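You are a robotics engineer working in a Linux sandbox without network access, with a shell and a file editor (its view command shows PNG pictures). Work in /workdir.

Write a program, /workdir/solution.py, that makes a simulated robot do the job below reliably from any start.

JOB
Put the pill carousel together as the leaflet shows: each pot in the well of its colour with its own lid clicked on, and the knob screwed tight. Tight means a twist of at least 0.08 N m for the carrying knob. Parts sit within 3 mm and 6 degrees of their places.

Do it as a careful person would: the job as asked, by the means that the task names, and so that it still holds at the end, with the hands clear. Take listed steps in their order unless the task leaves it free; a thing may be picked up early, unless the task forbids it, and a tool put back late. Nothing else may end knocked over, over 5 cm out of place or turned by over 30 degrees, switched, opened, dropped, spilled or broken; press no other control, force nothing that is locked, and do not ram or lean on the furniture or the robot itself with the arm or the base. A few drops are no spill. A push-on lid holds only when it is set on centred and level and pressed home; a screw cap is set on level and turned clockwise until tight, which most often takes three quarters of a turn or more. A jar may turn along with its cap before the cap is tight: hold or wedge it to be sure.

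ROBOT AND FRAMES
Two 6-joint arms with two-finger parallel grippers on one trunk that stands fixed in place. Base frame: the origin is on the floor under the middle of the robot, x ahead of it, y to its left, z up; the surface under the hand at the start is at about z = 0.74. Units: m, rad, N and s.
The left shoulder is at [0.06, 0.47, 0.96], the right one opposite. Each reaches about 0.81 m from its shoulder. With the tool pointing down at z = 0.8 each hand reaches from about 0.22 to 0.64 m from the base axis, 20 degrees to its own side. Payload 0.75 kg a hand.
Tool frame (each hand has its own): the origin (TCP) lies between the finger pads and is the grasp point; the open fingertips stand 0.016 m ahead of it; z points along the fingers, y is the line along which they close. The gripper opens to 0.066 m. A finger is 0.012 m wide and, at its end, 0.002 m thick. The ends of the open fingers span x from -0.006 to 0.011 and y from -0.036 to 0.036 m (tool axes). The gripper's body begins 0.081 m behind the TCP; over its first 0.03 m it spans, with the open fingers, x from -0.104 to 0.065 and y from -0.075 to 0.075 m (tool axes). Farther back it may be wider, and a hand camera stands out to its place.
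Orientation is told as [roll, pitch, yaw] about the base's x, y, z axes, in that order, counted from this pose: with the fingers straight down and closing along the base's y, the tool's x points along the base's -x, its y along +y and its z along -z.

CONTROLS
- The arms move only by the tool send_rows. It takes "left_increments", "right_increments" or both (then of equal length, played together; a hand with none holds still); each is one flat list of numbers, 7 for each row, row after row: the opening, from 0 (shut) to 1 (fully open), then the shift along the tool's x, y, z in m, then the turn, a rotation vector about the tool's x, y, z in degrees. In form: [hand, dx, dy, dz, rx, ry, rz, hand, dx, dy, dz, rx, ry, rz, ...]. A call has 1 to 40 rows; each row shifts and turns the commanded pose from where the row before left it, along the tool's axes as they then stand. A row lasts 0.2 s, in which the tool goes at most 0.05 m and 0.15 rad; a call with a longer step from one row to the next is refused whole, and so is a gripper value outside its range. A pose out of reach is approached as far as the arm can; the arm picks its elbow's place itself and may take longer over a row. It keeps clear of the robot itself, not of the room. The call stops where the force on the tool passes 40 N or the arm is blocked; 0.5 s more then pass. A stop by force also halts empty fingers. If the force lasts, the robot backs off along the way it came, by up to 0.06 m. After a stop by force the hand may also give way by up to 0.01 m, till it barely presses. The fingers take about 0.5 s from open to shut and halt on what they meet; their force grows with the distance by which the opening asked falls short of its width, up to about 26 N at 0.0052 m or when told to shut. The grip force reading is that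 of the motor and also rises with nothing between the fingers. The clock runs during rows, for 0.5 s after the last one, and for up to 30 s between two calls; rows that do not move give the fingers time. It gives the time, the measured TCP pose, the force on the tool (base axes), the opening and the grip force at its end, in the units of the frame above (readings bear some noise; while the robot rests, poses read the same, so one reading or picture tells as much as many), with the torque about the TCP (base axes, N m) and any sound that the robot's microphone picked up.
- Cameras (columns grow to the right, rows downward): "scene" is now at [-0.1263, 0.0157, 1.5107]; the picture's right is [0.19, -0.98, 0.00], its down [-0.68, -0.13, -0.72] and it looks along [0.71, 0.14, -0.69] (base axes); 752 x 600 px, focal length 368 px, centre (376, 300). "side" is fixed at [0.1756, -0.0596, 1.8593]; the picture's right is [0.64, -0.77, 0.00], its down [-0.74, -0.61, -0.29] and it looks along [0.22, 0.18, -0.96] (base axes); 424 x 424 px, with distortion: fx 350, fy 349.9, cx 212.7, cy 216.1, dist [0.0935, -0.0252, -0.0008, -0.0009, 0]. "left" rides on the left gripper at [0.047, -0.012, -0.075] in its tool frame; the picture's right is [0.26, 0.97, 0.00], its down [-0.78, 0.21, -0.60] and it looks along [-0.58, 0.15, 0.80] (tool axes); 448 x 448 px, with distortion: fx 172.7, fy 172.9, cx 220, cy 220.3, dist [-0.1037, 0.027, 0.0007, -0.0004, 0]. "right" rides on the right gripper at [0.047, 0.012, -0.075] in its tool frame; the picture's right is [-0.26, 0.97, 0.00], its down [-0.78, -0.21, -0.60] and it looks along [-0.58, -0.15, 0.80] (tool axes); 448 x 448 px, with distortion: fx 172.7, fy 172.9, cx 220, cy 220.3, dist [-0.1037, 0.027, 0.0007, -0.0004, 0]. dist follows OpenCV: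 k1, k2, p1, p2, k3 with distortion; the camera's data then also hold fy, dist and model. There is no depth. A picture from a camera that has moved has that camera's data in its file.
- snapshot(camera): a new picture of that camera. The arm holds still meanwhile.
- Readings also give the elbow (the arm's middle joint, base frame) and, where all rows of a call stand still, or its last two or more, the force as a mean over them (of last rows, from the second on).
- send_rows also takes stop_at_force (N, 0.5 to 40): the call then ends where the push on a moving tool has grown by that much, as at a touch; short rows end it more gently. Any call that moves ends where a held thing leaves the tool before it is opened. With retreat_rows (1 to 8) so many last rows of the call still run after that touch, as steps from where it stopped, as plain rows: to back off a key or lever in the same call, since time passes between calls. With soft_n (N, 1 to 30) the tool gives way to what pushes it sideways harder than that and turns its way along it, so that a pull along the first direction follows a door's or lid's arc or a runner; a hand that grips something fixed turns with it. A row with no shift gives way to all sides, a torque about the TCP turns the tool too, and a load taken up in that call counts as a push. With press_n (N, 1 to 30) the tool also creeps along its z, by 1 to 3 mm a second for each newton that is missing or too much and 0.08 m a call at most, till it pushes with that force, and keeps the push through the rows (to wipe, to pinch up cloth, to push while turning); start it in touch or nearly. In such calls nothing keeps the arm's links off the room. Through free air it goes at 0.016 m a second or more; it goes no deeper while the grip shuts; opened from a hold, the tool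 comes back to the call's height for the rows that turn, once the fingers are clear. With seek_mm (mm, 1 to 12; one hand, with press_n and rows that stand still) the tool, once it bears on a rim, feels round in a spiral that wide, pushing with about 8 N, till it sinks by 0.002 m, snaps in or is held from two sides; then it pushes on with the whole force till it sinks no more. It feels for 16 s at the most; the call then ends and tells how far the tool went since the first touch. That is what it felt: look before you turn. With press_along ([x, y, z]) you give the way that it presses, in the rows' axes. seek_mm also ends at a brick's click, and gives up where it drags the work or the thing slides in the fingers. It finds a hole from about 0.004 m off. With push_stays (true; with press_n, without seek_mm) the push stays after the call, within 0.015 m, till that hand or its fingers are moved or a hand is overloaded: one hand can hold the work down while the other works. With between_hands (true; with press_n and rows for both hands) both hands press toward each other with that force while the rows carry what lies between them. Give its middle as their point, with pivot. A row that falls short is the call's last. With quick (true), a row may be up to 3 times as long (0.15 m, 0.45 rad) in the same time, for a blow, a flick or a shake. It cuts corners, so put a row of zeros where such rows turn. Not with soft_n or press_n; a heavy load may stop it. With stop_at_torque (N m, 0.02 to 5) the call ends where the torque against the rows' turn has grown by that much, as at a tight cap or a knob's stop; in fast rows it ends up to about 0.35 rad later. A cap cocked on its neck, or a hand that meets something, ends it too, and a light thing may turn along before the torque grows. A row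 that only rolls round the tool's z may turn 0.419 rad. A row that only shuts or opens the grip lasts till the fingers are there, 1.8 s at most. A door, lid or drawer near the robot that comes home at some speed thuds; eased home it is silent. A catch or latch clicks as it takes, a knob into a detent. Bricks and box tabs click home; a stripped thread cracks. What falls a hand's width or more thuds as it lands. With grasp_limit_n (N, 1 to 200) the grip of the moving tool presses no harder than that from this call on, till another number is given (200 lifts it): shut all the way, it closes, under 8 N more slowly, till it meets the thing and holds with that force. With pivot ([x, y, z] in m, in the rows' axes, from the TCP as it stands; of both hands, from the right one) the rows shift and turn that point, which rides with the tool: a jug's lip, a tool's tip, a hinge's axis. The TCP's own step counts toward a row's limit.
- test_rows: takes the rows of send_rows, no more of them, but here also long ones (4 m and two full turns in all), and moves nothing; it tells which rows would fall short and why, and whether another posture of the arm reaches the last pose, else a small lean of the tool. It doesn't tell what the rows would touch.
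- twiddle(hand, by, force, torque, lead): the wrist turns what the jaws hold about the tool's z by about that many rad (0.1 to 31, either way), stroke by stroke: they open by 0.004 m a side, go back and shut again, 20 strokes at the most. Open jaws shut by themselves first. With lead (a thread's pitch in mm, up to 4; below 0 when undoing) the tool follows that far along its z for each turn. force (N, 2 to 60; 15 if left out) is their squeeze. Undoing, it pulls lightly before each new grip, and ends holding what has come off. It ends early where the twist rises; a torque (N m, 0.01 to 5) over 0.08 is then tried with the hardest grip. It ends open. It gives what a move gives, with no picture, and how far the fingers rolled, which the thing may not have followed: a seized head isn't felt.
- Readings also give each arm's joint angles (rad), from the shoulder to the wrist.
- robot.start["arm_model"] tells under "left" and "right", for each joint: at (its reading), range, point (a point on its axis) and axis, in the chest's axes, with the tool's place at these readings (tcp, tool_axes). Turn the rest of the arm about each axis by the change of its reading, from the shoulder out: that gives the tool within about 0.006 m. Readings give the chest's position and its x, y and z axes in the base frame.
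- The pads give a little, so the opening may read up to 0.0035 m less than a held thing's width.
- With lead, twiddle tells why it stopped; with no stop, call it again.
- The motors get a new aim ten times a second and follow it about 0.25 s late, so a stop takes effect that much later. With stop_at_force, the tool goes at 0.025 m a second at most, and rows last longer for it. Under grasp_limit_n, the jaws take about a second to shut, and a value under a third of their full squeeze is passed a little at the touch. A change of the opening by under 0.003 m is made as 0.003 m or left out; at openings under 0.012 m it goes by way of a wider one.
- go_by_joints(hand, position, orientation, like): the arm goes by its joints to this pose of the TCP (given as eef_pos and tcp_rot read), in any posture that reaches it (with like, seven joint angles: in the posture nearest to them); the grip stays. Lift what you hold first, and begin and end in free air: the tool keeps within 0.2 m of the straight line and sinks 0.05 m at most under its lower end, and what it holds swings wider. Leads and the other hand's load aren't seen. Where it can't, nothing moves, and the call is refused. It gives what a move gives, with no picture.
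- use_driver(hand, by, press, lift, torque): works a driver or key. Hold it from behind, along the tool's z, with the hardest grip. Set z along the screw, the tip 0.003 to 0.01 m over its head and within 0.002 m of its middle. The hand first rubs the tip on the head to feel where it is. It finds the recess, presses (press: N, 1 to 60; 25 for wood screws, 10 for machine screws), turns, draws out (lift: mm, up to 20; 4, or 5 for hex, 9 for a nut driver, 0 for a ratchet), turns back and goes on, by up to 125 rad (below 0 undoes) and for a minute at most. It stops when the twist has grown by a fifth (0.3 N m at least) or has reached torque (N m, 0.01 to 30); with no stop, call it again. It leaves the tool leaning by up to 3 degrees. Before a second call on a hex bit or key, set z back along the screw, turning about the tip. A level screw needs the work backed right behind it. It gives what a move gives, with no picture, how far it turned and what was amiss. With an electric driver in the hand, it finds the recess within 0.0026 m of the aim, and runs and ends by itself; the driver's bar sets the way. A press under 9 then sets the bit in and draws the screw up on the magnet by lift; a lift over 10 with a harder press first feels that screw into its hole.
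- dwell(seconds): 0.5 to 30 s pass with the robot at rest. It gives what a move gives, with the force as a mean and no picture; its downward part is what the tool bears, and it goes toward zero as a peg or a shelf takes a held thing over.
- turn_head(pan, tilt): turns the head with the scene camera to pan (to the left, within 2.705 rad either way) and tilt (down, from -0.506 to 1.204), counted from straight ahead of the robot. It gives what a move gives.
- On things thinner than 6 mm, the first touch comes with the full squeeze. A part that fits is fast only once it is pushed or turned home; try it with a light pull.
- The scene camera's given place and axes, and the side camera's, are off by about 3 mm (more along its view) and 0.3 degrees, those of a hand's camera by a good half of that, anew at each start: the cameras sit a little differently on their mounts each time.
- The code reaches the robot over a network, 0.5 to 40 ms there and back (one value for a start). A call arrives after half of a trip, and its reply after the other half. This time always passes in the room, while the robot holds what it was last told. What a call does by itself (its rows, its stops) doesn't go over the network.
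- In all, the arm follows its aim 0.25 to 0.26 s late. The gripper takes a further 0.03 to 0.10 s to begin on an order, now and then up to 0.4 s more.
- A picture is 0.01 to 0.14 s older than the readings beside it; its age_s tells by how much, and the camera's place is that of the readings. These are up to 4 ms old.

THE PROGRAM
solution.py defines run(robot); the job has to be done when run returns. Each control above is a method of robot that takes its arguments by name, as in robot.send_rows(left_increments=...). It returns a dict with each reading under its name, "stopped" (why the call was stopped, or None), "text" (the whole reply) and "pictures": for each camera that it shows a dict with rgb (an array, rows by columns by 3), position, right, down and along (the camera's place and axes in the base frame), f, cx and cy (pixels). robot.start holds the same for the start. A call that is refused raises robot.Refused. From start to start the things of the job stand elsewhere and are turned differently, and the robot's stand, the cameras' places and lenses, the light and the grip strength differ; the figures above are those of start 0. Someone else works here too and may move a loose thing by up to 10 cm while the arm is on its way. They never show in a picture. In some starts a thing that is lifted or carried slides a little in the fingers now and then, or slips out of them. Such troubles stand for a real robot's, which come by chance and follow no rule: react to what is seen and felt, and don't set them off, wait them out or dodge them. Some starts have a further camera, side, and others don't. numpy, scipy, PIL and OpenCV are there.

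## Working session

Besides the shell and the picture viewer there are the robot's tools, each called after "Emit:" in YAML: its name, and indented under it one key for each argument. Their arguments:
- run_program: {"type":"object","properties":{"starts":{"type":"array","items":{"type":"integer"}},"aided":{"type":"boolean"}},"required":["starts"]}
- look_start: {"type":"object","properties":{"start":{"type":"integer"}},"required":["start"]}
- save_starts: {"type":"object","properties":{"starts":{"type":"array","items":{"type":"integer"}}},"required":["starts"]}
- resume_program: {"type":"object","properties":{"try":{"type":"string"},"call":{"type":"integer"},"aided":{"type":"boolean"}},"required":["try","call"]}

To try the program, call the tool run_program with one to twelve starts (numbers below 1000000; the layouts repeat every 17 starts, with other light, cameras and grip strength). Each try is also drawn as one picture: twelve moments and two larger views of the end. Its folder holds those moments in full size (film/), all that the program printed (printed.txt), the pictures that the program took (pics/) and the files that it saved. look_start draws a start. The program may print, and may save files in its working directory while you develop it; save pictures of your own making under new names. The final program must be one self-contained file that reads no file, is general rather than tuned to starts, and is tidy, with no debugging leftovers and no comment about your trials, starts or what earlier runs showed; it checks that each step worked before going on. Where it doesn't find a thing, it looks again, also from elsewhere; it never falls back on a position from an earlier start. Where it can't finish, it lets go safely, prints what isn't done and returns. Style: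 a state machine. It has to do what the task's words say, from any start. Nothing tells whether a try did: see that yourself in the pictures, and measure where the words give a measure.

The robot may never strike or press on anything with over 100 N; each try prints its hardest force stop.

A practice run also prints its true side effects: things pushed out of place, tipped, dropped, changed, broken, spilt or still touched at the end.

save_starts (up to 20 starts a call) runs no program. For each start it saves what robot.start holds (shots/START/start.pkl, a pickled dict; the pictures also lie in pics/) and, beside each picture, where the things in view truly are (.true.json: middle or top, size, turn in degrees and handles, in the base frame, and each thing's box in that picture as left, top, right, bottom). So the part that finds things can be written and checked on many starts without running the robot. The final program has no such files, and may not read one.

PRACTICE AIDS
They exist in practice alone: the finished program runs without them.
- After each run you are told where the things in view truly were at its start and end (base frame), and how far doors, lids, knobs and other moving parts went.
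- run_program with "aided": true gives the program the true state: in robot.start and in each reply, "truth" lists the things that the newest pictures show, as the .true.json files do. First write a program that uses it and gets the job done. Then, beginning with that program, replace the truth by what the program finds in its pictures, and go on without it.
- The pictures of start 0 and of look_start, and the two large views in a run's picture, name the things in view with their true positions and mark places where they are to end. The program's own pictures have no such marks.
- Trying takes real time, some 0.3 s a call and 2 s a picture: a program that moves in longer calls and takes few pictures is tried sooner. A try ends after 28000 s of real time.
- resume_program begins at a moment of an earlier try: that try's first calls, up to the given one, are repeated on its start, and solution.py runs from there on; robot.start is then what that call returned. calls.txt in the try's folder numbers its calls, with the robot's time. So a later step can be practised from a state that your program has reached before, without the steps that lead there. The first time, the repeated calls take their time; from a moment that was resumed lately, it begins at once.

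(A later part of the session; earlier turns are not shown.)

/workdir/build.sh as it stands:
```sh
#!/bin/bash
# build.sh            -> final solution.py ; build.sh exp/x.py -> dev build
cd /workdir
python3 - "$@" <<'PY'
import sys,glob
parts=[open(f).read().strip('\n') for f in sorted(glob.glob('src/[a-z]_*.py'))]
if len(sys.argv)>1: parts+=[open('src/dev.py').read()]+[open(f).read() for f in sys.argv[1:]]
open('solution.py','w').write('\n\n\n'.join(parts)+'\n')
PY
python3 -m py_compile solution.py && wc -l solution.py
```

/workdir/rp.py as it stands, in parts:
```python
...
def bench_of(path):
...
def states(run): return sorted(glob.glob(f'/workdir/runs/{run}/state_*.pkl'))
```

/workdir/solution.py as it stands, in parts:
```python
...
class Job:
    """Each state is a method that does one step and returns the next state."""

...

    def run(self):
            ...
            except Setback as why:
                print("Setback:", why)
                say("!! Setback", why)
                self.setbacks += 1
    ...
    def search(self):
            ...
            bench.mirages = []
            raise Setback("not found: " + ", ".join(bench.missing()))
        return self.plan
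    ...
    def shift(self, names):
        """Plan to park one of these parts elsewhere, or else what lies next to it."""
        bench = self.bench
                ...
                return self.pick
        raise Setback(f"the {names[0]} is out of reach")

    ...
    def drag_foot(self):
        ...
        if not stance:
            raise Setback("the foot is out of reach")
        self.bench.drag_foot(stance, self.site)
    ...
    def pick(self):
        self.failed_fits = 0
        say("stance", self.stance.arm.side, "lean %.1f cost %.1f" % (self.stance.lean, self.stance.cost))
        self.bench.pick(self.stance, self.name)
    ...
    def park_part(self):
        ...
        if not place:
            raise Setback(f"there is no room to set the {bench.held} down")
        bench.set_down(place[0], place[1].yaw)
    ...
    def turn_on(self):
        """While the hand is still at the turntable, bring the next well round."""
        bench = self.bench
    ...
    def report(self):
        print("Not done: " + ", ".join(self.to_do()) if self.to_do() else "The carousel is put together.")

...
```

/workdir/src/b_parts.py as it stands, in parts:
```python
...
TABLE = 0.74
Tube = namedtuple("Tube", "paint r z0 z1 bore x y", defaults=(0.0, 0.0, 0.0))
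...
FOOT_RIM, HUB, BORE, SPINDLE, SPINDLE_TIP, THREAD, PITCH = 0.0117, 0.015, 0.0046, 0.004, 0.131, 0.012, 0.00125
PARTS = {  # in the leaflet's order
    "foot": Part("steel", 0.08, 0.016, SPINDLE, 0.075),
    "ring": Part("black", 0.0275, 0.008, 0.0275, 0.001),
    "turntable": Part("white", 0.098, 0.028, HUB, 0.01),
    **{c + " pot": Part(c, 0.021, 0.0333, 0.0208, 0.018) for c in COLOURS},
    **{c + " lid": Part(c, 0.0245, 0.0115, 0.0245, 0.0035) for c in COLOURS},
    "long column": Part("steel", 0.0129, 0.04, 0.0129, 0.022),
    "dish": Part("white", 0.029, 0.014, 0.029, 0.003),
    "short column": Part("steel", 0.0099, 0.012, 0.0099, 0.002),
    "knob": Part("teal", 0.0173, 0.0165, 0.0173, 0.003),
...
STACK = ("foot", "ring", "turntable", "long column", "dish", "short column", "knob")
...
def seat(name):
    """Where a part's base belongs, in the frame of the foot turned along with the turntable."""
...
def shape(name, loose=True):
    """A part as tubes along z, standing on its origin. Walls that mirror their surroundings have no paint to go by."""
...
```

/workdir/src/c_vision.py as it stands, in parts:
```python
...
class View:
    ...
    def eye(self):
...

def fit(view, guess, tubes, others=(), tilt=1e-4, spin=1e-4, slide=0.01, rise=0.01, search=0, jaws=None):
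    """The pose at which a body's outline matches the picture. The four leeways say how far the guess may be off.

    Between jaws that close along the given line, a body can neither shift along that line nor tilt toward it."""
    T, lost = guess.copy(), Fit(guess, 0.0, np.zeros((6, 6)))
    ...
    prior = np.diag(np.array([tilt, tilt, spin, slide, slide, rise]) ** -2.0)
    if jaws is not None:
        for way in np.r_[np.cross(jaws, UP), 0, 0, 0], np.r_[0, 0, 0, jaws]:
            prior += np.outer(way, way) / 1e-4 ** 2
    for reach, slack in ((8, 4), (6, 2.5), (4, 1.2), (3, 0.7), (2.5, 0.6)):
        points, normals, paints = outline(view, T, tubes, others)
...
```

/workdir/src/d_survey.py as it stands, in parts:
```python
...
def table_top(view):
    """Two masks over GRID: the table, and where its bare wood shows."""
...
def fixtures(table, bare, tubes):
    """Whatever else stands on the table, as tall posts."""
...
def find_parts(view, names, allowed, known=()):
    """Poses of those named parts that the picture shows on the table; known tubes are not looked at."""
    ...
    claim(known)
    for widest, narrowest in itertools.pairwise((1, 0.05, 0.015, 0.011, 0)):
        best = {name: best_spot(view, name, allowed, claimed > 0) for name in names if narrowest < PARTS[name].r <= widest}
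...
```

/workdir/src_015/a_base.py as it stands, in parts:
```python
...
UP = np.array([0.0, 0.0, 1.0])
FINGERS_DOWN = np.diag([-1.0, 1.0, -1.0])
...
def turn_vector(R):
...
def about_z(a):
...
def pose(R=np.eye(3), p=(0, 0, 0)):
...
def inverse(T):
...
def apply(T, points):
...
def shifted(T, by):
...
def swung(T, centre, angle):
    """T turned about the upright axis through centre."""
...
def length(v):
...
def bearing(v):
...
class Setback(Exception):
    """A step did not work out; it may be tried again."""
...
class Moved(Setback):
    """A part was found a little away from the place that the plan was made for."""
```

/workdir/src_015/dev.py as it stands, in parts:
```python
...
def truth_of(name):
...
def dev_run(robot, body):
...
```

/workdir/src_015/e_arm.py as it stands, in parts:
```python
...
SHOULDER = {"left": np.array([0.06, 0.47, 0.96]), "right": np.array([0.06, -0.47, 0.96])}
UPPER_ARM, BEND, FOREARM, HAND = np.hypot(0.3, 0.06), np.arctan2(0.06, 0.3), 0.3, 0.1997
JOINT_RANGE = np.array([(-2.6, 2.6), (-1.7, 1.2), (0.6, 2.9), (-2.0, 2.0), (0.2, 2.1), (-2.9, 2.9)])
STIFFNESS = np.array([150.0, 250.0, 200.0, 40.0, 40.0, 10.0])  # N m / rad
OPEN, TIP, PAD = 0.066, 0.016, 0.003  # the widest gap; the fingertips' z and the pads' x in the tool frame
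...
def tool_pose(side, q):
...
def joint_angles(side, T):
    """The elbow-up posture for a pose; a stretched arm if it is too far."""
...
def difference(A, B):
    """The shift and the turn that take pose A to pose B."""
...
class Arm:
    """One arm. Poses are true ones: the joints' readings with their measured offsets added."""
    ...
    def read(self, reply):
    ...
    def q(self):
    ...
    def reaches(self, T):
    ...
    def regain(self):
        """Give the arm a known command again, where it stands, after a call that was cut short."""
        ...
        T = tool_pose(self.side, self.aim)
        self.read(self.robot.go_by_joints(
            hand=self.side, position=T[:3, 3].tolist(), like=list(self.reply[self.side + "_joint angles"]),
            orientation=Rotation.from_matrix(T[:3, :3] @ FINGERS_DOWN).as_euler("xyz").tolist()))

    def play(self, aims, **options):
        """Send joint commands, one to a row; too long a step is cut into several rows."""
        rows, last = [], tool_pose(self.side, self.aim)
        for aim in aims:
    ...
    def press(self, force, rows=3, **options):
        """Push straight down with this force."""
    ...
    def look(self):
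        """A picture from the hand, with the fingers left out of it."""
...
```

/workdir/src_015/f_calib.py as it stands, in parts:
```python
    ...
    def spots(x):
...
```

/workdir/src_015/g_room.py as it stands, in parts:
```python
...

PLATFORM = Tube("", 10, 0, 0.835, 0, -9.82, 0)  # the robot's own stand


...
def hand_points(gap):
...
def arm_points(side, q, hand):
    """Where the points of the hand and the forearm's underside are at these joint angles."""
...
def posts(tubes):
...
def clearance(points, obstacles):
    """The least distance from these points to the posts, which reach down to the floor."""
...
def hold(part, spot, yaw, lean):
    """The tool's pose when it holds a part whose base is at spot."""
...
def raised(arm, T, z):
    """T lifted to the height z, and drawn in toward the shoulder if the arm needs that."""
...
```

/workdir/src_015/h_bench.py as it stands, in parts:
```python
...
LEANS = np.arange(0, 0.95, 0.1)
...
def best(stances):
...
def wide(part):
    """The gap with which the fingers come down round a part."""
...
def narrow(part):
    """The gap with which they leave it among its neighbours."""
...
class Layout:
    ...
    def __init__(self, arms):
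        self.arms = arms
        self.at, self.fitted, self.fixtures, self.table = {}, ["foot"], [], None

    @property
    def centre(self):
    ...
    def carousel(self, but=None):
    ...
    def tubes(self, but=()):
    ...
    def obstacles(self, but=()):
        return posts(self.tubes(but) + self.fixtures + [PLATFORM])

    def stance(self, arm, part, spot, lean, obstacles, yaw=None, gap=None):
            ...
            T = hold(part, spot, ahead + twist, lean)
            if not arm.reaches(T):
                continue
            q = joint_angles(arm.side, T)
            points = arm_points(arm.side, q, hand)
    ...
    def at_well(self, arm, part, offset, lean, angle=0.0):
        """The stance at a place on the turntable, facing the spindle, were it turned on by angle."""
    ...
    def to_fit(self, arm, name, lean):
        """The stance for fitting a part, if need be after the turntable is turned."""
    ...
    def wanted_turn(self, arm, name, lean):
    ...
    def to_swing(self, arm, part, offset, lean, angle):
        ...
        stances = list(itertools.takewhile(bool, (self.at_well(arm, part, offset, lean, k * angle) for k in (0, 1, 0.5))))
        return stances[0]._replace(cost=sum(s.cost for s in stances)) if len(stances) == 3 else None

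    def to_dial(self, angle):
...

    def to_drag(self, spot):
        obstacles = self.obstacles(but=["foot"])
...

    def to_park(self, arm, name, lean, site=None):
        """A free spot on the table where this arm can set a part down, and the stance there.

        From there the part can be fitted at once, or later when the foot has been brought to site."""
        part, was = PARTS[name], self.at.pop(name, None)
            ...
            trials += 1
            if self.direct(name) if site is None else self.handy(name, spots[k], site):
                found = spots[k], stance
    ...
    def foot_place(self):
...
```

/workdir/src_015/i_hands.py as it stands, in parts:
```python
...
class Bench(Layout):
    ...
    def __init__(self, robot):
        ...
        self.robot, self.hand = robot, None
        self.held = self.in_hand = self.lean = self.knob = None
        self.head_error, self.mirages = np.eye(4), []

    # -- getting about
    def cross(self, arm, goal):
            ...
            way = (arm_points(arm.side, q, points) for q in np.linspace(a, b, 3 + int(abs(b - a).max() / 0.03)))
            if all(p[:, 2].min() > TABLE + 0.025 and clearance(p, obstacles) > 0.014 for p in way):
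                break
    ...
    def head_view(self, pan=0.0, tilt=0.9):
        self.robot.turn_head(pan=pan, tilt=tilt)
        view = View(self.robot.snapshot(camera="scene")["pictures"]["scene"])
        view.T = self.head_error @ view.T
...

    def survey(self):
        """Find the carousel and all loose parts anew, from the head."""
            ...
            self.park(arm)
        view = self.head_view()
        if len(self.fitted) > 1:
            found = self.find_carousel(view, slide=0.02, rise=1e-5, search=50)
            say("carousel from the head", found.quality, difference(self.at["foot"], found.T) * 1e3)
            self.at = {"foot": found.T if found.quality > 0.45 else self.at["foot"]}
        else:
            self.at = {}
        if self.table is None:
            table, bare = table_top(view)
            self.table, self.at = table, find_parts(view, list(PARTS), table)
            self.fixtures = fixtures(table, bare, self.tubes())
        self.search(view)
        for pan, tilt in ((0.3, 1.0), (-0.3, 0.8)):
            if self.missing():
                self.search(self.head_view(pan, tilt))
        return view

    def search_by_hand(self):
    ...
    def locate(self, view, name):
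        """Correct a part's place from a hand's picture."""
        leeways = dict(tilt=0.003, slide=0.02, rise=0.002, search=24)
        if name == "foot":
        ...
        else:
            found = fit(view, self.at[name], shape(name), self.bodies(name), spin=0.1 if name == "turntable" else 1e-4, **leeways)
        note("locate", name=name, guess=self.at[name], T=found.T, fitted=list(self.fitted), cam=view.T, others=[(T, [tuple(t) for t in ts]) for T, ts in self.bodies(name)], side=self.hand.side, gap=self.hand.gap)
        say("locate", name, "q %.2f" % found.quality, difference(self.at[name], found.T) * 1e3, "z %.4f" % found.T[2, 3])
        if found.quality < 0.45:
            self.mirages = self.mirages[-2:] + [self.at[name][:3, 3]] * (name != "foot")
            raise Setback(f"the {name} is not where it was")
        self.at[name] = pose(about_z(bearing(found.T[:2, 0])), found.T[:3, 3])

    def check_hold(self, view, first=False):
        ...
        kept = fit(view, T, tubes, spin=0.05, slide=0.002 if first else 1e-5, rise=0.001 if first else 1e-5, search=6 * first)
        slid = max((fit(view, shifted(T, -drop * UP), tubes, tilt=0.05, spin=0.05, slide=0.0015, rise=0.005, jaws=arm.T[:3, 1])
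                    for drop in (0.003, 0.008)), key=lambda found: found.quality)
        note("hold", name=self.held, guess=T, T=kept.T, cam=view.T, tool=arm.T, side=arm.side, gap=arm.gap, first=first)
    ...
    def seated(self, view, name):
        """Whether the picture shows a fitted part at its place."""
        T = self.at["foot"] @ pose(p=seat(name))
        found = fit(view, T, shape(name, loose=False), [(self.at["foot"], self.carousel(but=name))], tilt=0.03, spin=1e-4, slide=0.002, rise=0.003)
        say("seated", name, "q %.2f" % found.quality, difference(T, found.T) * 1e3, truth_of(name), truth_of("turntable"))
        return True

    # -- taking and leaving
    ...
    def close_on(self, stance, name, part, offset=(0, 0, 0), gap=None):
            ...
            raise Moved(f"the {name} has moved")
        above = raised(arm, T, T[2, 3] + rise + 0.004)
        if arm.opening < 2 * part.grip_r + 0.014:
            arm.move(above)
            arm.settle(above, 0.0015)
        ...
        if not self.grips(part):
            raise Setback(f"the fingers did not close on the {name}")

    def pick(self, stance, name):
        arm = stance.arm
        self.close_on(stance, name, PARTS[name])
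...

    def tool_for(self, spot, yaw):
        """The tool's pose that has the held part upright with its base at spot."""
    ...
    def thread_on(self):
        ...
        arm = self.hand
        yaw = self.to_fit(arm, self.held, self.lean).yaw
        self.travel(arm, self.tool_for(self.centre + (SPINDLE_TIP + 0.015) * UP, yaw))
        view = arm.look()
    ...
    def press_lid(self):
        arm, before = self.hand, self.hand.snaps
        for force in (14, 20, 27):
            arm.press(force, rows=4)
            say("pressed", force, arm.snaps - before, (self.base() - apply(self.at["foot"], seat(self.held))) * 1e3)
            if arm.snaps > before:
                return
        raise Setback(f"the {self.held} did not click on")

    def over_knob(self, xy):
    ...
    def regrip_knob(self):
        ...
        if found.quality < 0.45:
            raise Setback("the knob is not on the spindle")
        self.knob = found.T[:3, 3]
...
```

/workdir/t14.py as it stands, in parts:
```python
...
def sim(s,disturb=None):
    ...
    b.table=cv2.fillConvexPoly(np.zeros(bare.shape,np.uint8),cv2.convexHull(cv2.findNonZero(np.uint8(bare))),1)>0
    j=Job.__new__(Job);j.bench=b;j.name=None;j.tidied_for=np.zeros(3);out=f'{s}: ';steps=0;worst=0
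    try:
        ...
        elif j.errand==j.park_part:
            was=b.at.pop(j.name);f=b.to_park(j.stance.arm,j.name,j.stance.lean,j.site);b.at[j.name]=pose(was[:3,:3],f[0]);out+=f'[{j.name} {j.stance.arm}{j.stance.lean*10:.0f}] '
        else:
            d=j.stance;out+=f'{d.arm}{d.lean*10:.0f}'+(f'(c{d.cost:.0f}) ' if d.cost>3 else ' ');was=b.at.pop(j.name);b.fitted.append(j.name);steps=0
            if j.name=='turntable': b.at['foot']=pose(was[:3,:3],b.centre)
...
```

```bash
cd /workdir && python3 - <<'E'
def sub(p,*pairs):
    s=open(p).read()
    for a,b in pairs:
        assert s.count(a)==1,(p,a,s.count(a))
        s=s.replace(a,b)
    open(p,'w').write(s)
sub('src/d_survey.py',("(1, 0.05, 0.015, 0.011, 0)","(1, 0.05, 0.015, 0)"))
sub('src/c_vision.py',(", search=0, jaws=None):",", search=0):"),
 ('''how far the guess may be off.

    Between jaws that close along the given line, a body can neither shift along that line nor tilt toward it."""''','''how far the guess may be off."""'''),
 ('''    if jaws is not None:
        for way in np.r_[np.cross(jaws, UP), 0, 0, 0], np.r_[0, 0, 0, jaws]:
            prior += np.outer(way, way) / 1e-4 ** 2
''',''))
sub('src/b_parts.py',('0.012, 0.0099, 0.002)','0.012, 0.0099, 0.0028)'))
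sub('src/e_arm.py',("(-1.7, 1.2)","(-1.7, 1.215)"),
 ('''        self.read(self.robot.go_by_joints(
            hand=self.side, position=T[:3, 3].tolist(), like=list(self.reply[self.side + "_joint angles"]),
            orientation=Rotation.from_matrix(T[:3, :3] @ FINGERS_DOWN).as_euler("xyz").tolist()))
''','''        try:
            self.read(self.robot.go_by_joints(
                hand=self.side, position=T[:3, 3].tolist(), like=list(self.reply[self.side + "_joint angles"]),
                orientation=Rotation.from_matrix(T[:3, :3] @ FINGERS_DOWN).as_euler("xyz").tolist()))
        except self.robot.Refused:
            self.aim = self.angles
'''))
sub('src/g_room.py',('''PLATFORM = Tube("", 10, 0, 0.835, 0, -9.82, 0)  # the robot's own stand
''','''STAND = [Tube("", 10, 0, 0.84, 0, -9.815, 0),  # the robot's own platform, and the arms' bases on it
         *(Tube("", 0.135, 0, 0.87, 0, x, y) for x, y, _ in SHOULDER.values())]
'''))
s=open('src/h_bench.py').read().replace('[PLATFORM]','STAND');open('src/h_bench.py','w').write(s)
sub('src/h_bench.py',
 ('''        self.at, self.fitted, self.fixtures, self.table = {}, ["foot"], [], None
''','''        self.at, self.fitted, self.fixtures, self.table = {}, ["foot"], [], None
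        self.shunned = []  # tool poses at which a grip has failed
'''),
 ('''            if not arm.reaches(T):
                continue
''','''            if not arm.reaches(T) or any(length(difference(T, bad) * (15, 15, 15, 1, 1, 1)) < 0.22 for bad in self.shunned):
                continue
'''),
 ('''        return stances[0]._replace(cost=sum(s.cost for s in stances)) if len(stances) == 3 else None
''','''        if len(stances) == 3:
            T = hold(part, apply(self.at["foot"], offset), stances[0].yaw, lean)
            if all(arm.reaches(swung(T, self.centre, k * angle)) for k in np.linspace(0, 1, 14)):
                return stances[0]._replace(cost=sum(s.cost for s in stances))
'''),
 ('''    def to_drag(self, spot):''','''    def to_retake(self, name):
        """The stance for gripping a lid or the knob where it sits."""
        if name == "knob":
            return best(self.stance(arm, PARTS[name], self.centre + seat(name), 0, self.obstacles(but=["foot"]))
                        for arm in self.arms)
        return best(self.at_well(arm, PARTS[name], seat(name), lean) for arm, lean in itertools.product(self.arms, LEANS))

    def to_drag(self, spot):'''),
 ('''    def to_park(self, arm, name, lean, site=None):
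        """A free spot on the table where this arm can set a part down, and the stance there.

        From there the part can be fitted at once, or later when the foot has been brought to site."""''',
  '''    def to_park(self, arm, name, lean, site=None, anywhere=False):
        """A free spot on the table where this arm can set a part down, and the stance there.

        Unless anywhere will do, the part can be fitted from there at once, or when the foot has been brought to site."""'''),
 ('''            if self.direct(name) if site is None else self.handy(name, spots[k], site):''',
  '''            if anywhere or (self.direct(name) if site is None else self.handy(name, spots[k], site)):'''),
)
sub('src/i_hands.py',
 ('''        self.held = self.in_hand = self.lean = self.knob = None
        self.head_error, self.mirages = np.eye(4), []
''','''        self.held = self.in_hand = self.lean = self.knob = self.gaze = None
        self.head_error, self.mirages = np.eye(4), []
'''),
 ('TABLE + 0.025 and clearance','TABLE + 0.044 and clearance'),
 ('''        self.robot.turn_head(pan=pan, tilt=tilt)
''','''        if self.gaze != (pan, tilt):
            self.robot.turn_head(pan=pan, tilt=tilt)
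            self.gaze = pan, tilt
'''),
 ('''        view = self.head_view()
        if len(self.fitted) > 1:
            found = self.find_carousel(view, slide=0.02, rise=1e-5, search=50)
            say("carousel from the head", found.quality, difference(self.at["foot"], found.T) * 1e3)
            self.at = {"foot": found.T if found.quality > 0.45 else self.at["foot"]}
        else:
            self.at = {}
        if self.table is None:
            table, bare = table_top(view)
            self.table, self.at = table, find_parts(view, list(PARTS), table)
            self.fixtures = fixtures(table, bare, self.tubes())
        self.search(view)
        for pan, tilt in ((0.3, 1.0), (-0.3, 0.8)):
            if self.missing():
                self.search(self.head_view(pan, tilt))
        return view
''','''        view, before = self.head_view(), self.at
        if len(self.fitted) > 1:
            found = self.from_afar(view)
            self.at = {"foot": found.T if found.quality > 0.45 else before["foot"]}
        else:
            self.at = {}
        if self.table is None:
            table, bare = table_top(view)
            self.table, self.at = table, find_parts(view, list(PARTS), table)
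            self.fixtures = fixtures(table, bare, self.tubes())
        self.search(view)
        for name, T in before.items():  # a hand's measure is better than the head's, and the head does not see everywhere
            if name not in self.at or name not in self.fitted and length(self.at[name][:3, 3] - T[:3, 3]) < 0.01:
                self.at[name] = T
            else:
                say("  new place", name, difference(T, self.at[name]) * 1e3)
        for pan, tilt in ((0.3, 1.0), (-0.3, 0.8)):
            if self.missing():
                self.search(self.head_view(pan, tilt))
        return view

    def glance(self):
        """Make sure from the head that nobody has moved the carousel."""
        found = self.from_afar(self.head_view())
        if found.quality > 0.55 and length(found.T[:3, 3] - self.centre) > 0.02:
            self.at["foot"] = found.T
            raise Moved("the foot has moved")
'''),
 ('''    def survey(self):''','''    def from_afar(self, view):
        found = self.find_carousel(view, slide=0.02, rise=1e-5, search=50)
        say("carousel from the head %.2f" % found.quality, difference(self.at["foot"], found.T) * 1e3)
        return found

    def survey(self):'''),
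 ('''            found = fit(view, self.at[name], shape(name), self.bodies(name), spin=0.1 if name == "turntable" else 1e-4, **leeways)
''','''            guess = shifted(self.at[name], (TABLE - self.at[name][2, 3]) * UP)
            found = fit(view, guess, shape(name), self.bodies(name), spin=0.1 if name == "turntable" else 1e-4, **leeways)
'''),
 ('leeways = dict(tilt=0.003, slide=0.02, rise=0.002, search=24)','leeways = dict(tilt=0.003, slide=0.02, rise=0.002 if PARTS[name].r > 0.015 else 0.0005, search=24)'),
 ('''        if found.quality < 0.45:
            self.mirages = self.mirages[-2:] + [self.at[name][:3, 3]] * (name != "foot")
            raise Setback(f"the {name} is not where it was")
        self.at[name] = pose(about_z(bearing(found.T[:2, 0])), found.T[:3, 3])
''','''        if found.quality < 0.45 or abs(found.T[2, 3] - TABLE) > 0.006:
            if name != "foot":
                self.mirages = self.mirages[-2:] + [self.at.pop(name)[:3, 3]]
            raise Setback(f"the {name} is not where it was")
        self.at[name] = pose(about_z(bearing(found.T[:2, 0])), np.r_[found.T[:2, 3], max(found.T[2, 3], TABLE - 0.0018)])
'''),
 ('''tubes, tilt=0.05, spin=0.05, slide=0.0015, rise=0.005, jaws=arm.T[:3, 1])
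                    for drop in (0.003, 0.008)), key=lambda found: found.quality)''','''tubes, spin=0.05, slide=0.001, rise=0.005) for drop in (0.003, 0.008)),
                   key=lambda found: found.quality)'''),
 ('''        """Whether the picture shows a fitted part at its place."""
        T = self.at["foot"] @ pose(p=seat(name))
        found = fit(view, T, shape(name, loose=False), [(self.at["foot"], self.carousel(but=name))], tilt=0.03, spin=1e-4, slide=0.002, rise=0.003)
        say("seated", name, "q %.2f" % found.quality, difference(T, found.T) * 1e3, truth_of(name), truth_of("turntable"))
        return True
''','''        """Whether the picture shows a part at its place on the carousel."""
        T, rest = self.at["foot"] @ pose(p=seat(name)), [(self.at["foot"], self.carousel(but=name))]
        found = fit(view, T, shape(name, loose=False), rest, tilt=0.02, slide=0.002, rise=0.003)
        say("seated", name, "q %.2f" % found.quality, difference(T, found.T) * 1e3, truth_of(name), truth_of("turntable"))
        return found.quality > 0.5 and length(found.T[:3, 3] - T[:3, 3]) < 0.007

    def look_at_seat(self, name):
        """Whether a part that has left the fingers has come to rest at its place."""
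        arm, spot = self.hand, apply(self.at["foot"], seat(name))
        arm.opening = OPEN
        self.travel(arm, hold(PARTS[name], np.r_[spot[:2], TABLE + SPINDLE_TIP + 0.015], bearing(spot - SHOULDER[arm.side]), 0.2))
        view = arm.look()
        self.locate(view, "foot")
        return self.seated(view, name)
'''),
 ('''        above = raised(arm, T, T[2, 3] + rise + 0.004)
''','''        above = raised(arm, T, T[2, 3] + rise + 0.004)
        self.shunned.append(T)
'''),
 ('''            raise Setback(f"the fingers did not close on the {name}")
''','''            raise Setback(f"the fingers did not close on the {name}")
        self.shunned.pop()
        arm.snaps = 0
'''),
 ('''        yaw = self.to_fit(arm, self.held, self.lean).yaw
''','''        stance = self.to_fit(arm, self.held, self.lean)
        yaw = stance.yaw if stance else bearing(self.centre - SHOULDER[arm.side])
'''),
 ('''        arm, before = self.hand, self.hand.snaps
        for force in (14, 20, 27):
            arm.press(force, rows=4)
            say("pressed", force, arm.snaps - before, (self.base() - apply(self.at["foot"], seat(self.held))) * 1e3)
            if arm.snaps > before:
                return
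        raise Setback(f"the {self.held} did not click on")
''','''        """Press the gripped lid ever harder. True once it has been heard to click."""
        for force in (14, 20, 27):
            if not self.hand.snaps:
                self.hand.press(force, rows=4)
                say("pressed", force, self.hand.snaps)
        return self.hand.snaps > 0
'''),
 ('''            raise Setback("the knob is not on the spindle")''','''            raise Setback("the knob is not seen on the spindle")'''),
)
E
cat > src/j_job.py <<'E'
# ---------------------------------------------------------------- the job, as a state machine

UNSEEN = ("ring", "long column", "short column")  # grey on grey once they are on: checked by touch and by the knob's height


class Job:
    """Each state is a method that does one step and returns the next state."""

    def __init__(self, robot):
        self.bench, self.troubles = Bench(robot), (Setback, robot.Refused)
        self.measured, self.tidied_for = False, np.zeros(3)
        self.name = self.stance = self.site = self.turning = self.errand = None
        self.unfastened = None  # a lid or the knob that is at its place, but not yet fast
        self.steps, self.setbacks, self.tries, self.shifted = 0, 0, 0, []  # since a part was last fitted

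    def run(self):
        state = self.start
        while state:
            self.steps += 1
            if self.steps > 70 or self.setbacks > 8:
                state = self.stop
            try:
                say("===", state.__name__, self.name)
                state = state()
            except self.troubles as why:
                print("Setback:", why)
                say("!! Setback", why)
                self.setbacks += 1
                state = None if state == self.stop else self.plan if isinstance(why, Moved) else self.recover
        self.report()

    def to_do(self):
        return [name for name in PARTS if name not in self.bench.fitted]

    # -- finding out

    def start(self):
        for arm in self.bench.arms:
            arm.regain()
        return self.survey

    def survey(self):
        bench = self.bench
        head = bench.survey()
        if not self.measured:
            bench.measure_arms(head)
            self.measured = True
            return self.survey
        return self.search if bench.missing() else self.plan

    def search(self):
        """Look from close by for what the head does not see."""
        bench = self.bench
        say("missing", bench.missing())
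        if self.errand == self.fit and self.name in bench.missing() and self.name not in UNSEEN and bench.look_at_seat(self.name):
            self.count_in()
        bench.search_by_hand()
        if {"foot", *self.to_do()[:1]} & set(bench.missing()):
            bench.mirages = []
            raise Setback("not found: " + ", ".join(bench.missing()))
        return self.plan

    # -- deciding

    def plan(self):
        bench, to_do = self.bench, self.to_do()
        dump_state(bench, self.name)
        if self.unfastened:
            return self.retake
        if not to_do:
            return self.stop
        self.site, blocking = bench.foot_place()
        if bench.held:
            return self.park_part
        if to_do[0] not in bench.at:
            return self.survey
        if blocking:
            return self.shift(blocking)
        if length(self.site - bench.centre) > 0:
            return self.drag_foot
        if length(self.site - self.tidied_for) > 0.025:
            cramped = [name for name in to_do if name in bench.at and name not in STACK[:3] and name not in self.shifted
                       and not bench.handy(name, bench.at[name][:3, 3], self.site) and bench.to_shift(name, self.site)]
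            if cramped:
                return self.shift(cramped)
            self.tidied_for = self.site
        self.site, self.name = None, to_do[0]
        self.stance = bench.direct(self.name)
        if not self.stance:
            return self.shift([self.name])
        self.turning = self.name not in STACK and bench.wanted_turn(self.stance.arm, self.name, self.stance.lean)
        self.errand = self.fit
        return self.dial if self.turning else self.pick

    def shift(self, names):
        """Plan to park one of these parts elsewhere, or else what lies next to it."""
        bench = self.bench
        away = {name: length(T[:3, 3] - bench.at[names[0]][:3, 3]) - PARTS[name].r for name, T in bench.at.items()}
        neighbours = [name for name in sorted(away, key=away.get) if away[name] < 0.12 and name not in ("foot", *names, *self.shifted)]
        for self.name in names + neighbours:
            self.stance = bench.to_shift(self.name, self.site)
            if self.stance:
                self.errand = self.park_part
                return self.pick
        bench.shunned = []
        bench.at.pop(names[0])
        raise Setback(f"the {names[0]} is out of reach")

    # -- doing

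    def drag_foot(self):
        stance = self.bench.to_drag(self.site)
        if not stance:
            raise Setback("the foot is out of reach")
        self.bench.drag_foot(stance, self.site)
        return self.plan

    def dial(self):
        self.bench.dial(*self.bench.to_dial(self.turning))
        return self.plan

    def pick(self):
        self.tries = 0
        say("stance", self.stance.arm.side, "lean %.1f cost %.1f" % (self.stance.lean, self.stance.cost))
        self.bench.pick(self.stance, self.name)
        return self.errand

    def park_part(self):
        bench = self.bench
        place = (bench.to_park(bench.hand, bench.held, bench.lean, self.site)
                 or bench.to_park(bench.hand, bench.held, bench.lean, anywhere=True))
        if not place:
            raise Setback(f"there is no room to set the {bench.held} down")
        bench.set_down(place[0], place[1].yaw)
        self.shifted.append(self.name)
        return self.survey if self.errand == self.fit else self.plan

    def fit(self):
        bench = self.bench
        bench.glance()
        if self.name in STACK:
            bench.thread_on()
            return self.start_screwing if self.name == "knob" else self.lower
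        bench.set_in_well()
        return self.click if self.name.endswith("lid") else self.turn_on

    def count_in(self):
        """Note that the part in question is at its place."""
        bench = self.bench
        if self.name not in bench.fitted:
            bench.fitted.append(self.name)
        if self.name == "knob" or self.name.endswith("lid") and not bench.hand.snaps:
            self.unfastened = self.name

    def lower(self):
        self.count_in()
        self.bench.slide_down()
        return self.release

    def click(self):
        if not self.bench.press_lid():
            raise Setback(f"the {self.name} did not click on")
        return self.turn_on

    def start_screwing(self):
        bench = self.bench
        self.count_in()
        bench.held, bench.knob = None, bench.base()
        bench.hand.trim[1] = (bench.hand.trim[0] + bench.hand.trim[2]) / 2
        return self.screw

    def screw(self):
        if not self.bench.turn_knob():
            return self.regrip
        self.unfastened = None
        return self.release

    def regrip(self):
        self.bench.regrip_knob()
        return self.screw

    def turn_on(self):
        """While the hand is still at the turntable, bring the next well round."""
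        bench = self.bench
        self.count_in()
        bench.held, following = None, self.to_do()[0]
        stance = following not in STACK and following in bench.at and bench.direct(following)
        angle = stance and bench.wanted_turn(stance.arm, following, stance.lean)
        if angle and bench.to_swing(bench.hand, PARTS[self.name], seat(self.name), bench.lean, angle):
            bench.swing(angle)
        return self.release

    def release(self):
        bench, part = self.bench, PARTS[self.name]
        if self.name in STACK:
            bench.let_go(wide(part), bench.centre[2] + SPINDLE_TIP + 0.015 - bench.base()[2])
        else:
            bench.let_go(narrow(part), 0.045)
        return self.check

    def check(self):
        bench = self.bench
        view = bench.hand.look()
        bench.locate(view, "foot")
        if self.name not in UNSEEN and not bench.seated(view, self.name) and not bench.look_at_seat(self.name):
            bench.fitted.remove(self.name)
            raise Setback(f"the {self.name} is not at its place")
        self.steps, self.setbacks, self.shifted, bench.shunned = 0, 0, [], []
        return self.plan

    # -- when something has gone wrong

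    def recover(self):
        bench = self.bench
        if bench.held and bench.held.endswith("lid") and bench.hand.snaps:
            self.count_in()
        if bench.held and bench.held not in bench.fitted and bench.grips(PARTS[bench.held]):
            self.tries += 1
            return self.errand if self.tries < 3 else self.plan
        if bench.hand:
            bench.let_go(max(bench.hand.opening, bench.hand.gap + 0.008), 0.03)
        return self.start

    def retake(self):
        """Grip the unfastened lid or knob where it sits."""
        bench, self.name = self.bench, self.unfastened
        stance = bench.to_retake(self.name)
        if not stance:
            bench.shunned = []
            raise Setback(f"the {self.name} is out of reach")
        bench.fitted.remove(self.name)
        self.unfastened, self.errand, self.tries = None, self.fit, 0
        bench.retake(stance, self.name)
        return self.start_screwing if self.name == "knob" else self.click

    def stop(self):
        bench = self.bench
        if bench.held and bench.held not in bench.fitted:
            self.park_part()
        elif bench.hand and bench.hand.opening == 0:
            bench.let_go(bench.hand.gap + 0.008, 0.03)
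        for arm in bench.arms:
            bench.park(arm)

    def report(self):
        undone = [f"fastening the {self.unfastened}"] * bool(self.unfastened) + self.to_do()
        print("Not done: " + ", ".join(undone) if undone else "The carousel is put together.")


def run(robot):
    Job(robot).run()
E
python3 - <<'E'
p='/workdir/src/i_hands.py';s=open(p).read()
a='''    def tool_for(self, spot, yaw):'''
s=s.replace(a,'''    def retake(self, stance, name):
        """Grip a lid or the knob that sits on the carousel, a little above its place."""
        arm, part, offset = stance.arm, PARTS[name], seat(name) + (0.004 if name == "knob" else 0.002) * UP
        self.close_on(stance, "foot", part, offset, wide(part) if name == "knob" else narrow(part) + 0.002)
        self.held, self.in_hand, self.lean = name, inverse(arm.T) @ self.at["foot"] @ pose(p=offset), stance.lean

'''+a);open(p,'w').write(s)
E
sed -i 's/j.tidied_for=np.zeros(3);out/j.tidied_for=np.zeros(3);j.unfastened=None;j.shifted=[];b.held=None;out/; s/b.at\[j.name\]=pose(was\[:3,:3\],f\[0\]);/b.at[j.name]=pose(was[:3,:3],f[0]);j.shifted.append(j.name);/; s/b.fitted.append(j.name);steps=0/b.fitted.append(j.name);steps=0;j.shifted=[]/' t14.py
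(OMP_NUM_THREADS=1 timeout 560 python3 t14.py 0 1 2 3 4 5 6 7 8 > /tmp/a.txt 2>&1 &) ; OMP_NUM_THREADS=1 timeout 560 python3 t14.py 9 10 11 12 13 14 15 16 > /tmp/b.txt 2>&1; sleep 10; cat /tmp/a.txt /tmp/b.txt
```

```text
0: [orange lid L1] [pink lid L2] [long column L2] drag0.16 L1 L2 d R3 R3 R4 [red pot L6] d L2 R3 R3 R3 d L3 R4 d L4 R5 d L4 R4 R5 L2 L0 L1 [knob L2] L0  5s/0
1: drag0.10 L2 L2 L2 R4 R5 R3 R3 R3 R3 R2 d R5 R5 R5 R5 R4 R5 L2 L1 L1 [knob R1] L0  3s/0
2: [ring L2] drag0.13 L2 L2 d R2 R3 R5 R3 R3 R2 R3 R2 R4 R4 R5 R4 R5 R5 L5 L1 L2 L0  2s/0
3: [ring R2] [dish L1] drag0.16 R3 L2 R2 R2 R2 R5 R3 R3 R3 R2 R5 R5 R5 R4 R5 R5 R3 L2 L1 [knob R1] L0  3s/0
4: drag0.02 R5 L2 d R1 R3 R3 R3 R3 R2 R3 R1 R5 R4 R4 R5 R5 R5 L4 L0 L1 L0  2s/0
5: [long column L2] drag0.14 L1 L2 d R3 R3 d L3 [red pot R8] d R3 d L3 R4 R4 R3 R4 R5 R5 R4 R4 R5 L1 L1 L0 L0  4s/0
6: drag0.05 [knob L6] L2 L2 d R4 d R4 d R5 R5 R4 d R4 d R4 d R3 d R5 R5 R4 d R4 d R5 R5 L2 L1 L0 L0  4s/0
7: drag0.03 L2 L1 d R2 R2 R3 R6 R4 R3 R2 R1 R6 R4 R5 R4 R5 R4 L2 L3 L1 L0  3s/0
8: [ring L1] [long column L2] drag0.14 L2 L2 d R2 R3 R2 d L2 R4 R4 R6 R4 R5 R5 R5 R4 R5 R5 L2 L1 L1 [knob R1] L0  4s/1
9: drag0.04 L2 L2 d R2 d R3 R4 R3 R3 R3 R3 R3 d L4 R4 R5 ?d R5 R5 L1 L1 L0 [knob R2] L0  3s/0
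10: [short column L2] drag0.06 L1 L1 d R2 d R3 R3 d L4 R3 R3 R3 R5 R5 R4 [blue lid R0] FAIL the red lid is out of reach 3s/0
11: [ring L2] drag0.12 L2 L2 d R2 R5 R3 R3 R3 R3 R3 R2 R5 R4 R5 R5 R5 R5 L1 L2 L2 [knob R1] L0  4s/0
12: [ring L1] [red pot R2] drag0.15 L1 L2 d R1 R5 R2 R3 R3 R3 R3 R1 R5 R5 R4 R4 R4 R4 L1 L2 L1 [knob L5] L0  16s/13
13: [ring L2] drag0.13 L3 L2 d R2 [yellow pot R7] d R3 d L3 L3 [pink pot R7] R3 R3 R3 R2 R4 d L4 R5 R4 R5 R5 L2 L2 L0 L0(c7)  5s/0
14: [ring L2] drag0.12 L1 L2 d R3 R3 R3 R3 R3 R5 R4 R2 d R4 R4 R5 R4 R5 R5 L2 L1 L0 [knob R5] L0  3s/0
15: drag0.10 L2 L2 d R2 [yellow pot R8] d R3 R3 R3 R3 R3 R4 R2 R5 R4 R5 d L4 R5 R5 L2 L1 L1 L0  4s/0
16: drag0.03 L1 L2 d R2 R2 R5 d L4 R3 R2 R3 R2 R4 R4 R5 R4 R4 R0(c4) L3 L1 L2 [knob R2] L0  5s/1
```

```bash
cd /workdir && cat > t28.py <<'E'
exec(open('rp.py').read())
np.set_printoptions(precision=3)
b=bench_of(states('015_start10')[0]);arm=b.arms[1];spot=b.at['red lid'][:3,3];part=PARTS['red lid'];print(spot)
for lean in (0,.1,.2,.4,.6,.8):
  for tw in (-1.5,-1.2,-.6,0,.6,1.2,1.5):
    T=hold(part,spot,bearing(spot-SHOULDER['right'])+tw,lean);q=joint_angles('right',T)
    if arm.reaches(T):
        pts=arm_points('right',q,hand_points(wide(part)))
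        print(lean,tw,q.round(2),'plat %.3f base %.3f parts %.3f'%(clearance(pts,posts(STAND[:1])),clearance(pts,posts(STAND[1:])),clearance(pts,posts(b.tubes(but=['red lid'])))))
    elif tw==0: print(lean,tw,q.round(2),'no')
E
python3 t28.py; grep -A12 "=== pick red lid" runs/015_start10/dev.txt | grep -E "stance|grasp|reach|in hand" | cut -c1-150
```

```text
[ 0.245 -0.434  0.74 ]
0 -1.5 [0.18 0.15 2.71 0.   0.28 1.48] plat -0.010 base -0.023 parts 0.040
0 -1.2 [0.18 0.15 2.7  0.   0.28 1.19] plat -0.006 base -0.025 parts 0.033
0 -0.6 [0.19 0.16 2.7  0.   0.29 0.59] plat 0.002 base -0.011 parts 0.022
0 0 [ 0.19  0.16  2.7   0.    0.29 -0.  ] plat 0.002 base -0.009 parts 0.022
0 0.6 [ 0.2   0.16  2.7   0.    0.29 -0.59] plat -0.002 base -0.011 parts 0.033
0 1.2 [ 0.21  0.15  2.7   0.    0.28 -1.19] plat -0.009 base -0.025 parts 0.040
0 1.5 [ 0.21  0.15  2.71  0.    0.28 -1.48] plat -0.010 base -0.023 parts 0.040
0.1 -1.5 [ 0.29  0.15  2.71 -0.35  0.3   1.93] plat -0.012 base -0.023 parts 0.038
0.1 -1.2 [ 0.29  0.14  2.73 -0.38  0.26  1.66] plat -0.010 base -0.029 parts 0.030
0.1 0 [ 0.19  0.13  2.77  0.    0.15 -0.  ] no
0.1 1.2 [ 0.1   0.14  2.73  0.38  0.26 -1.66] plat -0.010 base -0.029 parts 0.040
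0.1 1.5 [ 0.1   0.15  2.71  0.35  0.3  -1.93] plat -0.008 base -0.023 parts 0.040
0.2 -1.5 [ 0.4   0.17  2.7  -0.6   0.36  2.28] plat -0.015 base -0.023 parts 0.036
0.2 -1.2 [ 0.4   0.15  2.74 -0.75  0.29  2.14] plat -0.015 base -0.031 parts 0.027
0.2 0 [ 0.19  0.11  2.84 -3.14  0.01  3.14] no
0.2 1.2 [-0.01  0.15  2.74  0.75  0.29 -2.14] plat -0.011 base -0.031 parts 0.040
0.2 1.5 [-0.01  0.17  2.7   0.6   0.36 -2.28] plat -0.006 base -0.023 parts 0.040
0.4 -1.5 [ 0.61  0.24  2.67 -0.82  0.53  2.69] plat -0.019 base -0.023 parts 0.030
0.4 -1.2 [ 0.63  0.21  2.75 -1.11  0.45  2.71] plat -0.023 base -0.035 parts 0.022
0.4 0 [ 0.19  0.17 -3.31  3.14  0.41  3.14] no
0.4 1.2 [-0.25  0.21  2.75  1.11  0.45 -2.71] plat -0.014 base -0.035 parts 0.040
0.4 1.5 [-0.22  0.24  2.67  0.82  0.53 -2.69] plat -0.004 base -0.023 parts 0.040
0.6 0 [ 0.19  0.45 -3.2  -3.14  0.99 -3.14] no
0.6 1.5 [-0.38  0.35  2.6   0.86  0.71 -2.89] plat -0.002 base -0.022 parts 0.040
0.8 0 [ 0.19  1.02 -3.18  3.14  1.78  3.14] no
[504.0] stance right lean 0.6 cost 4.4
[512.3]    >> send_rows None ["right hand out of reach, approached as far as the arm can: row 2 (row 2: the arm would meet the robot's body; short by 
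[513.0] !! Setback the right arm: out of reach
[522.9] stance right lean 0.6 cost 4.8
[532.5]    >> send_rows None ["right hand out of reach, approached as far as the arm can: row 1 (row 1: the arm would meet the robot's body; short by 
[533.3] !! Setback the right arm: out of reach
[543.1] stance right lean 0.6 cost 4.6
[553.0] grasp miss [-1.26 -0.84 -0.37 -6.21 -5.55  0.4 ]
[555.6] in hand red lid q 1.00 [ 0.37 -0.43  0.73] slid q 1.00 [  0.25  -1.1    1.15 -11.95  -1.45   3.63] T[0.251, -0.431, 0.766]/0/-110.0
[561.5] in hand red lid q 0.78 [ 0. -0. -0.] slid q 0.79 [ 0.39  1.95 -1.27 17.78 -2.94 -4.21] T[0.416, 0.03, 0.843]/1/-127.0
```

View /workdir/start0/pics/000_side.png

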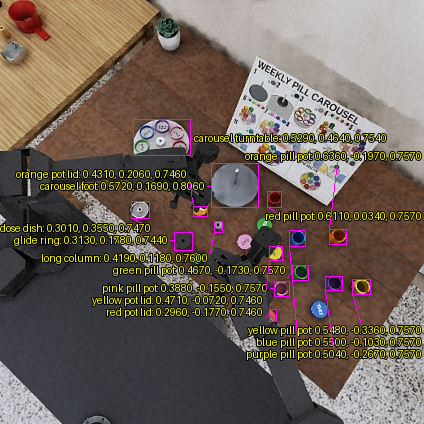

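```bash
cd /workdir && cat > exp/probe.py <<'E'
def probe(robot):
    import re
    out = []
    for side, sg in (("right", -1), ("left", 1)):
        arm = Arm(robot, side); arm.regain()
        for y in ((.55, .47, .43, .38, .32, .2, .05) if side == "right" else (.45, .2)):
            for x in (.2, .22, .24, .26):
                for tw, lean in ((0, 0), (1.5, 0), (-1.5, 0), (1.5, .5), (0, .3)):
                    spot = np.array([x, sg * y, .74]); yaw = bearing(spot - SHOULDER[side]) + tw
                    Ts = [hold(PARTS["red lid"], spot + z * UP, yaw, lean) for z in [.22] + list(np.arange(.08, -.03, -.003))]
                    if not all(arm.reaches(T) for T in Ts[1::6]): continue
                    last, rows = tool_pose(side, arm.aim), []
                    for T in Ts:
                        d = inverse(last) @ T; rows += [1, *d[:3, 3], *np.degrees(turn_vector(d[:3, :3]))]; last = T
                    try: r = robot._r.test_rows(**{side + "_increments": [float(v) for v in rows]})["text"]
                    except robot.Refused as e: r = "REFUSED " + str(e)
                    out.append((side, x, sg * y, tw, lean, Ts, r))
    pickle.dump(out, open("probe.pkl", "wb")); print(len(out), out[0][-1][:300])
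def run(robot): dev_run(robot, probe)
E
./build.sh exp/probe.py
```

```text
1772 solution.py
```

Emit:
run_program:
  starts: [10]
  aided: true

```text
start 10: the program ran to its end; ended at 4 s after 74 calls; force stops 0; side effects: none; picture: runs/016_start10/film.png
truly, at the start (base frame, m): carousel foot middle [0.477, 0.137, 0.806], turned 178.0 degrees; glide ring middle [0.294, 0.105, 0.744], turned 11.0 degrees; carousel turntable middle [0.436, 0.376, 0.754], turned -4.0 degrees; red pill pot middle [0.507, -0.01, 0.757], turned 90.0 degrees; orange pill pot middle [0.46, -0.347, 0.757], turned 42.0 degrees; yellow pill pot middle [0.361, -0.268, 0.757], turned 168.0 degrees; green pill pot middle [0.355, -0.343, 0.757], turned -95.0 degrees; blue pill pot middle [0.554, -0.107, 0.757], turned -179.0 degrees; purple pill pot middle [0.62, -0.346, 0.757], turned -115.0 degrees; pink pill pot middle [0.443, -0.155, 0.757], turned -122.0 degrees; long column middle [0.292, 0.231, 0.76], turned 4.0 degrees; dose dish middle [0.28, 0.371, 0.747], turned -108.0 degrees; short column middle [0.365, 0.143, 0.746], turned 1.0 degrees; red pot lid middle [0.249, -0.431, 0.746], turned -111.0 degrees; orange pot lid middle [0.561, -0.253, 0.746], turned -137.0 degrees; yellow pot lid middle [0.256, -0.067, 0.746], turned -56.0 degrees
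truly, at the end (base frame, m): carousel foot middle [0.477, 0.137, 0.806], turned 178.0 degrees; glide ring middle [0.294, 0.105, 0.744], turned 11.0 degrees; carousel turntable middle [0.436, 0.376, 0.754], turned -4.0 degrees; red pill pot middle [0.507, -0.01, 0.757], turned 90.0 degrees; orange pill pot middle [0.46, -0.347, 0.757], turned 42.0 degrees; yellow pill pot middle [0.361, -0.268, 0.757], turned 168.0 degrees; green pill pot middle [0.355, -0.343, 0.757], turned -95.0 degrees; blue pill pot middle [0.554, -0.107, 0.757], turned -179.0 degrees; purple pill pot middle [0.62, -0.346, 0.757], turned -115.0 degrees; pink pill pot middle [0.443, -0.155, 0.757], turned -122.0 degrees; long column middle [0.292, 0.231, 0.76], turned 4.0 degrees; dose dish middle [0.28, 0.371, 0.747], turned -108.0 degrees; short column middle [0.365, 0.143, 0.746], turned 1.0 degrees; red pot lid middle [0.249, -0.431, 0.746], turned -111.0 degrees; orange pot lid middle [0.561, -0.253, 0.746], turned -137.0 degrees; yellow pot lid middle [0.256, -0.067, 0.746], turned -56.0 degrees
72 every row is in reach
```

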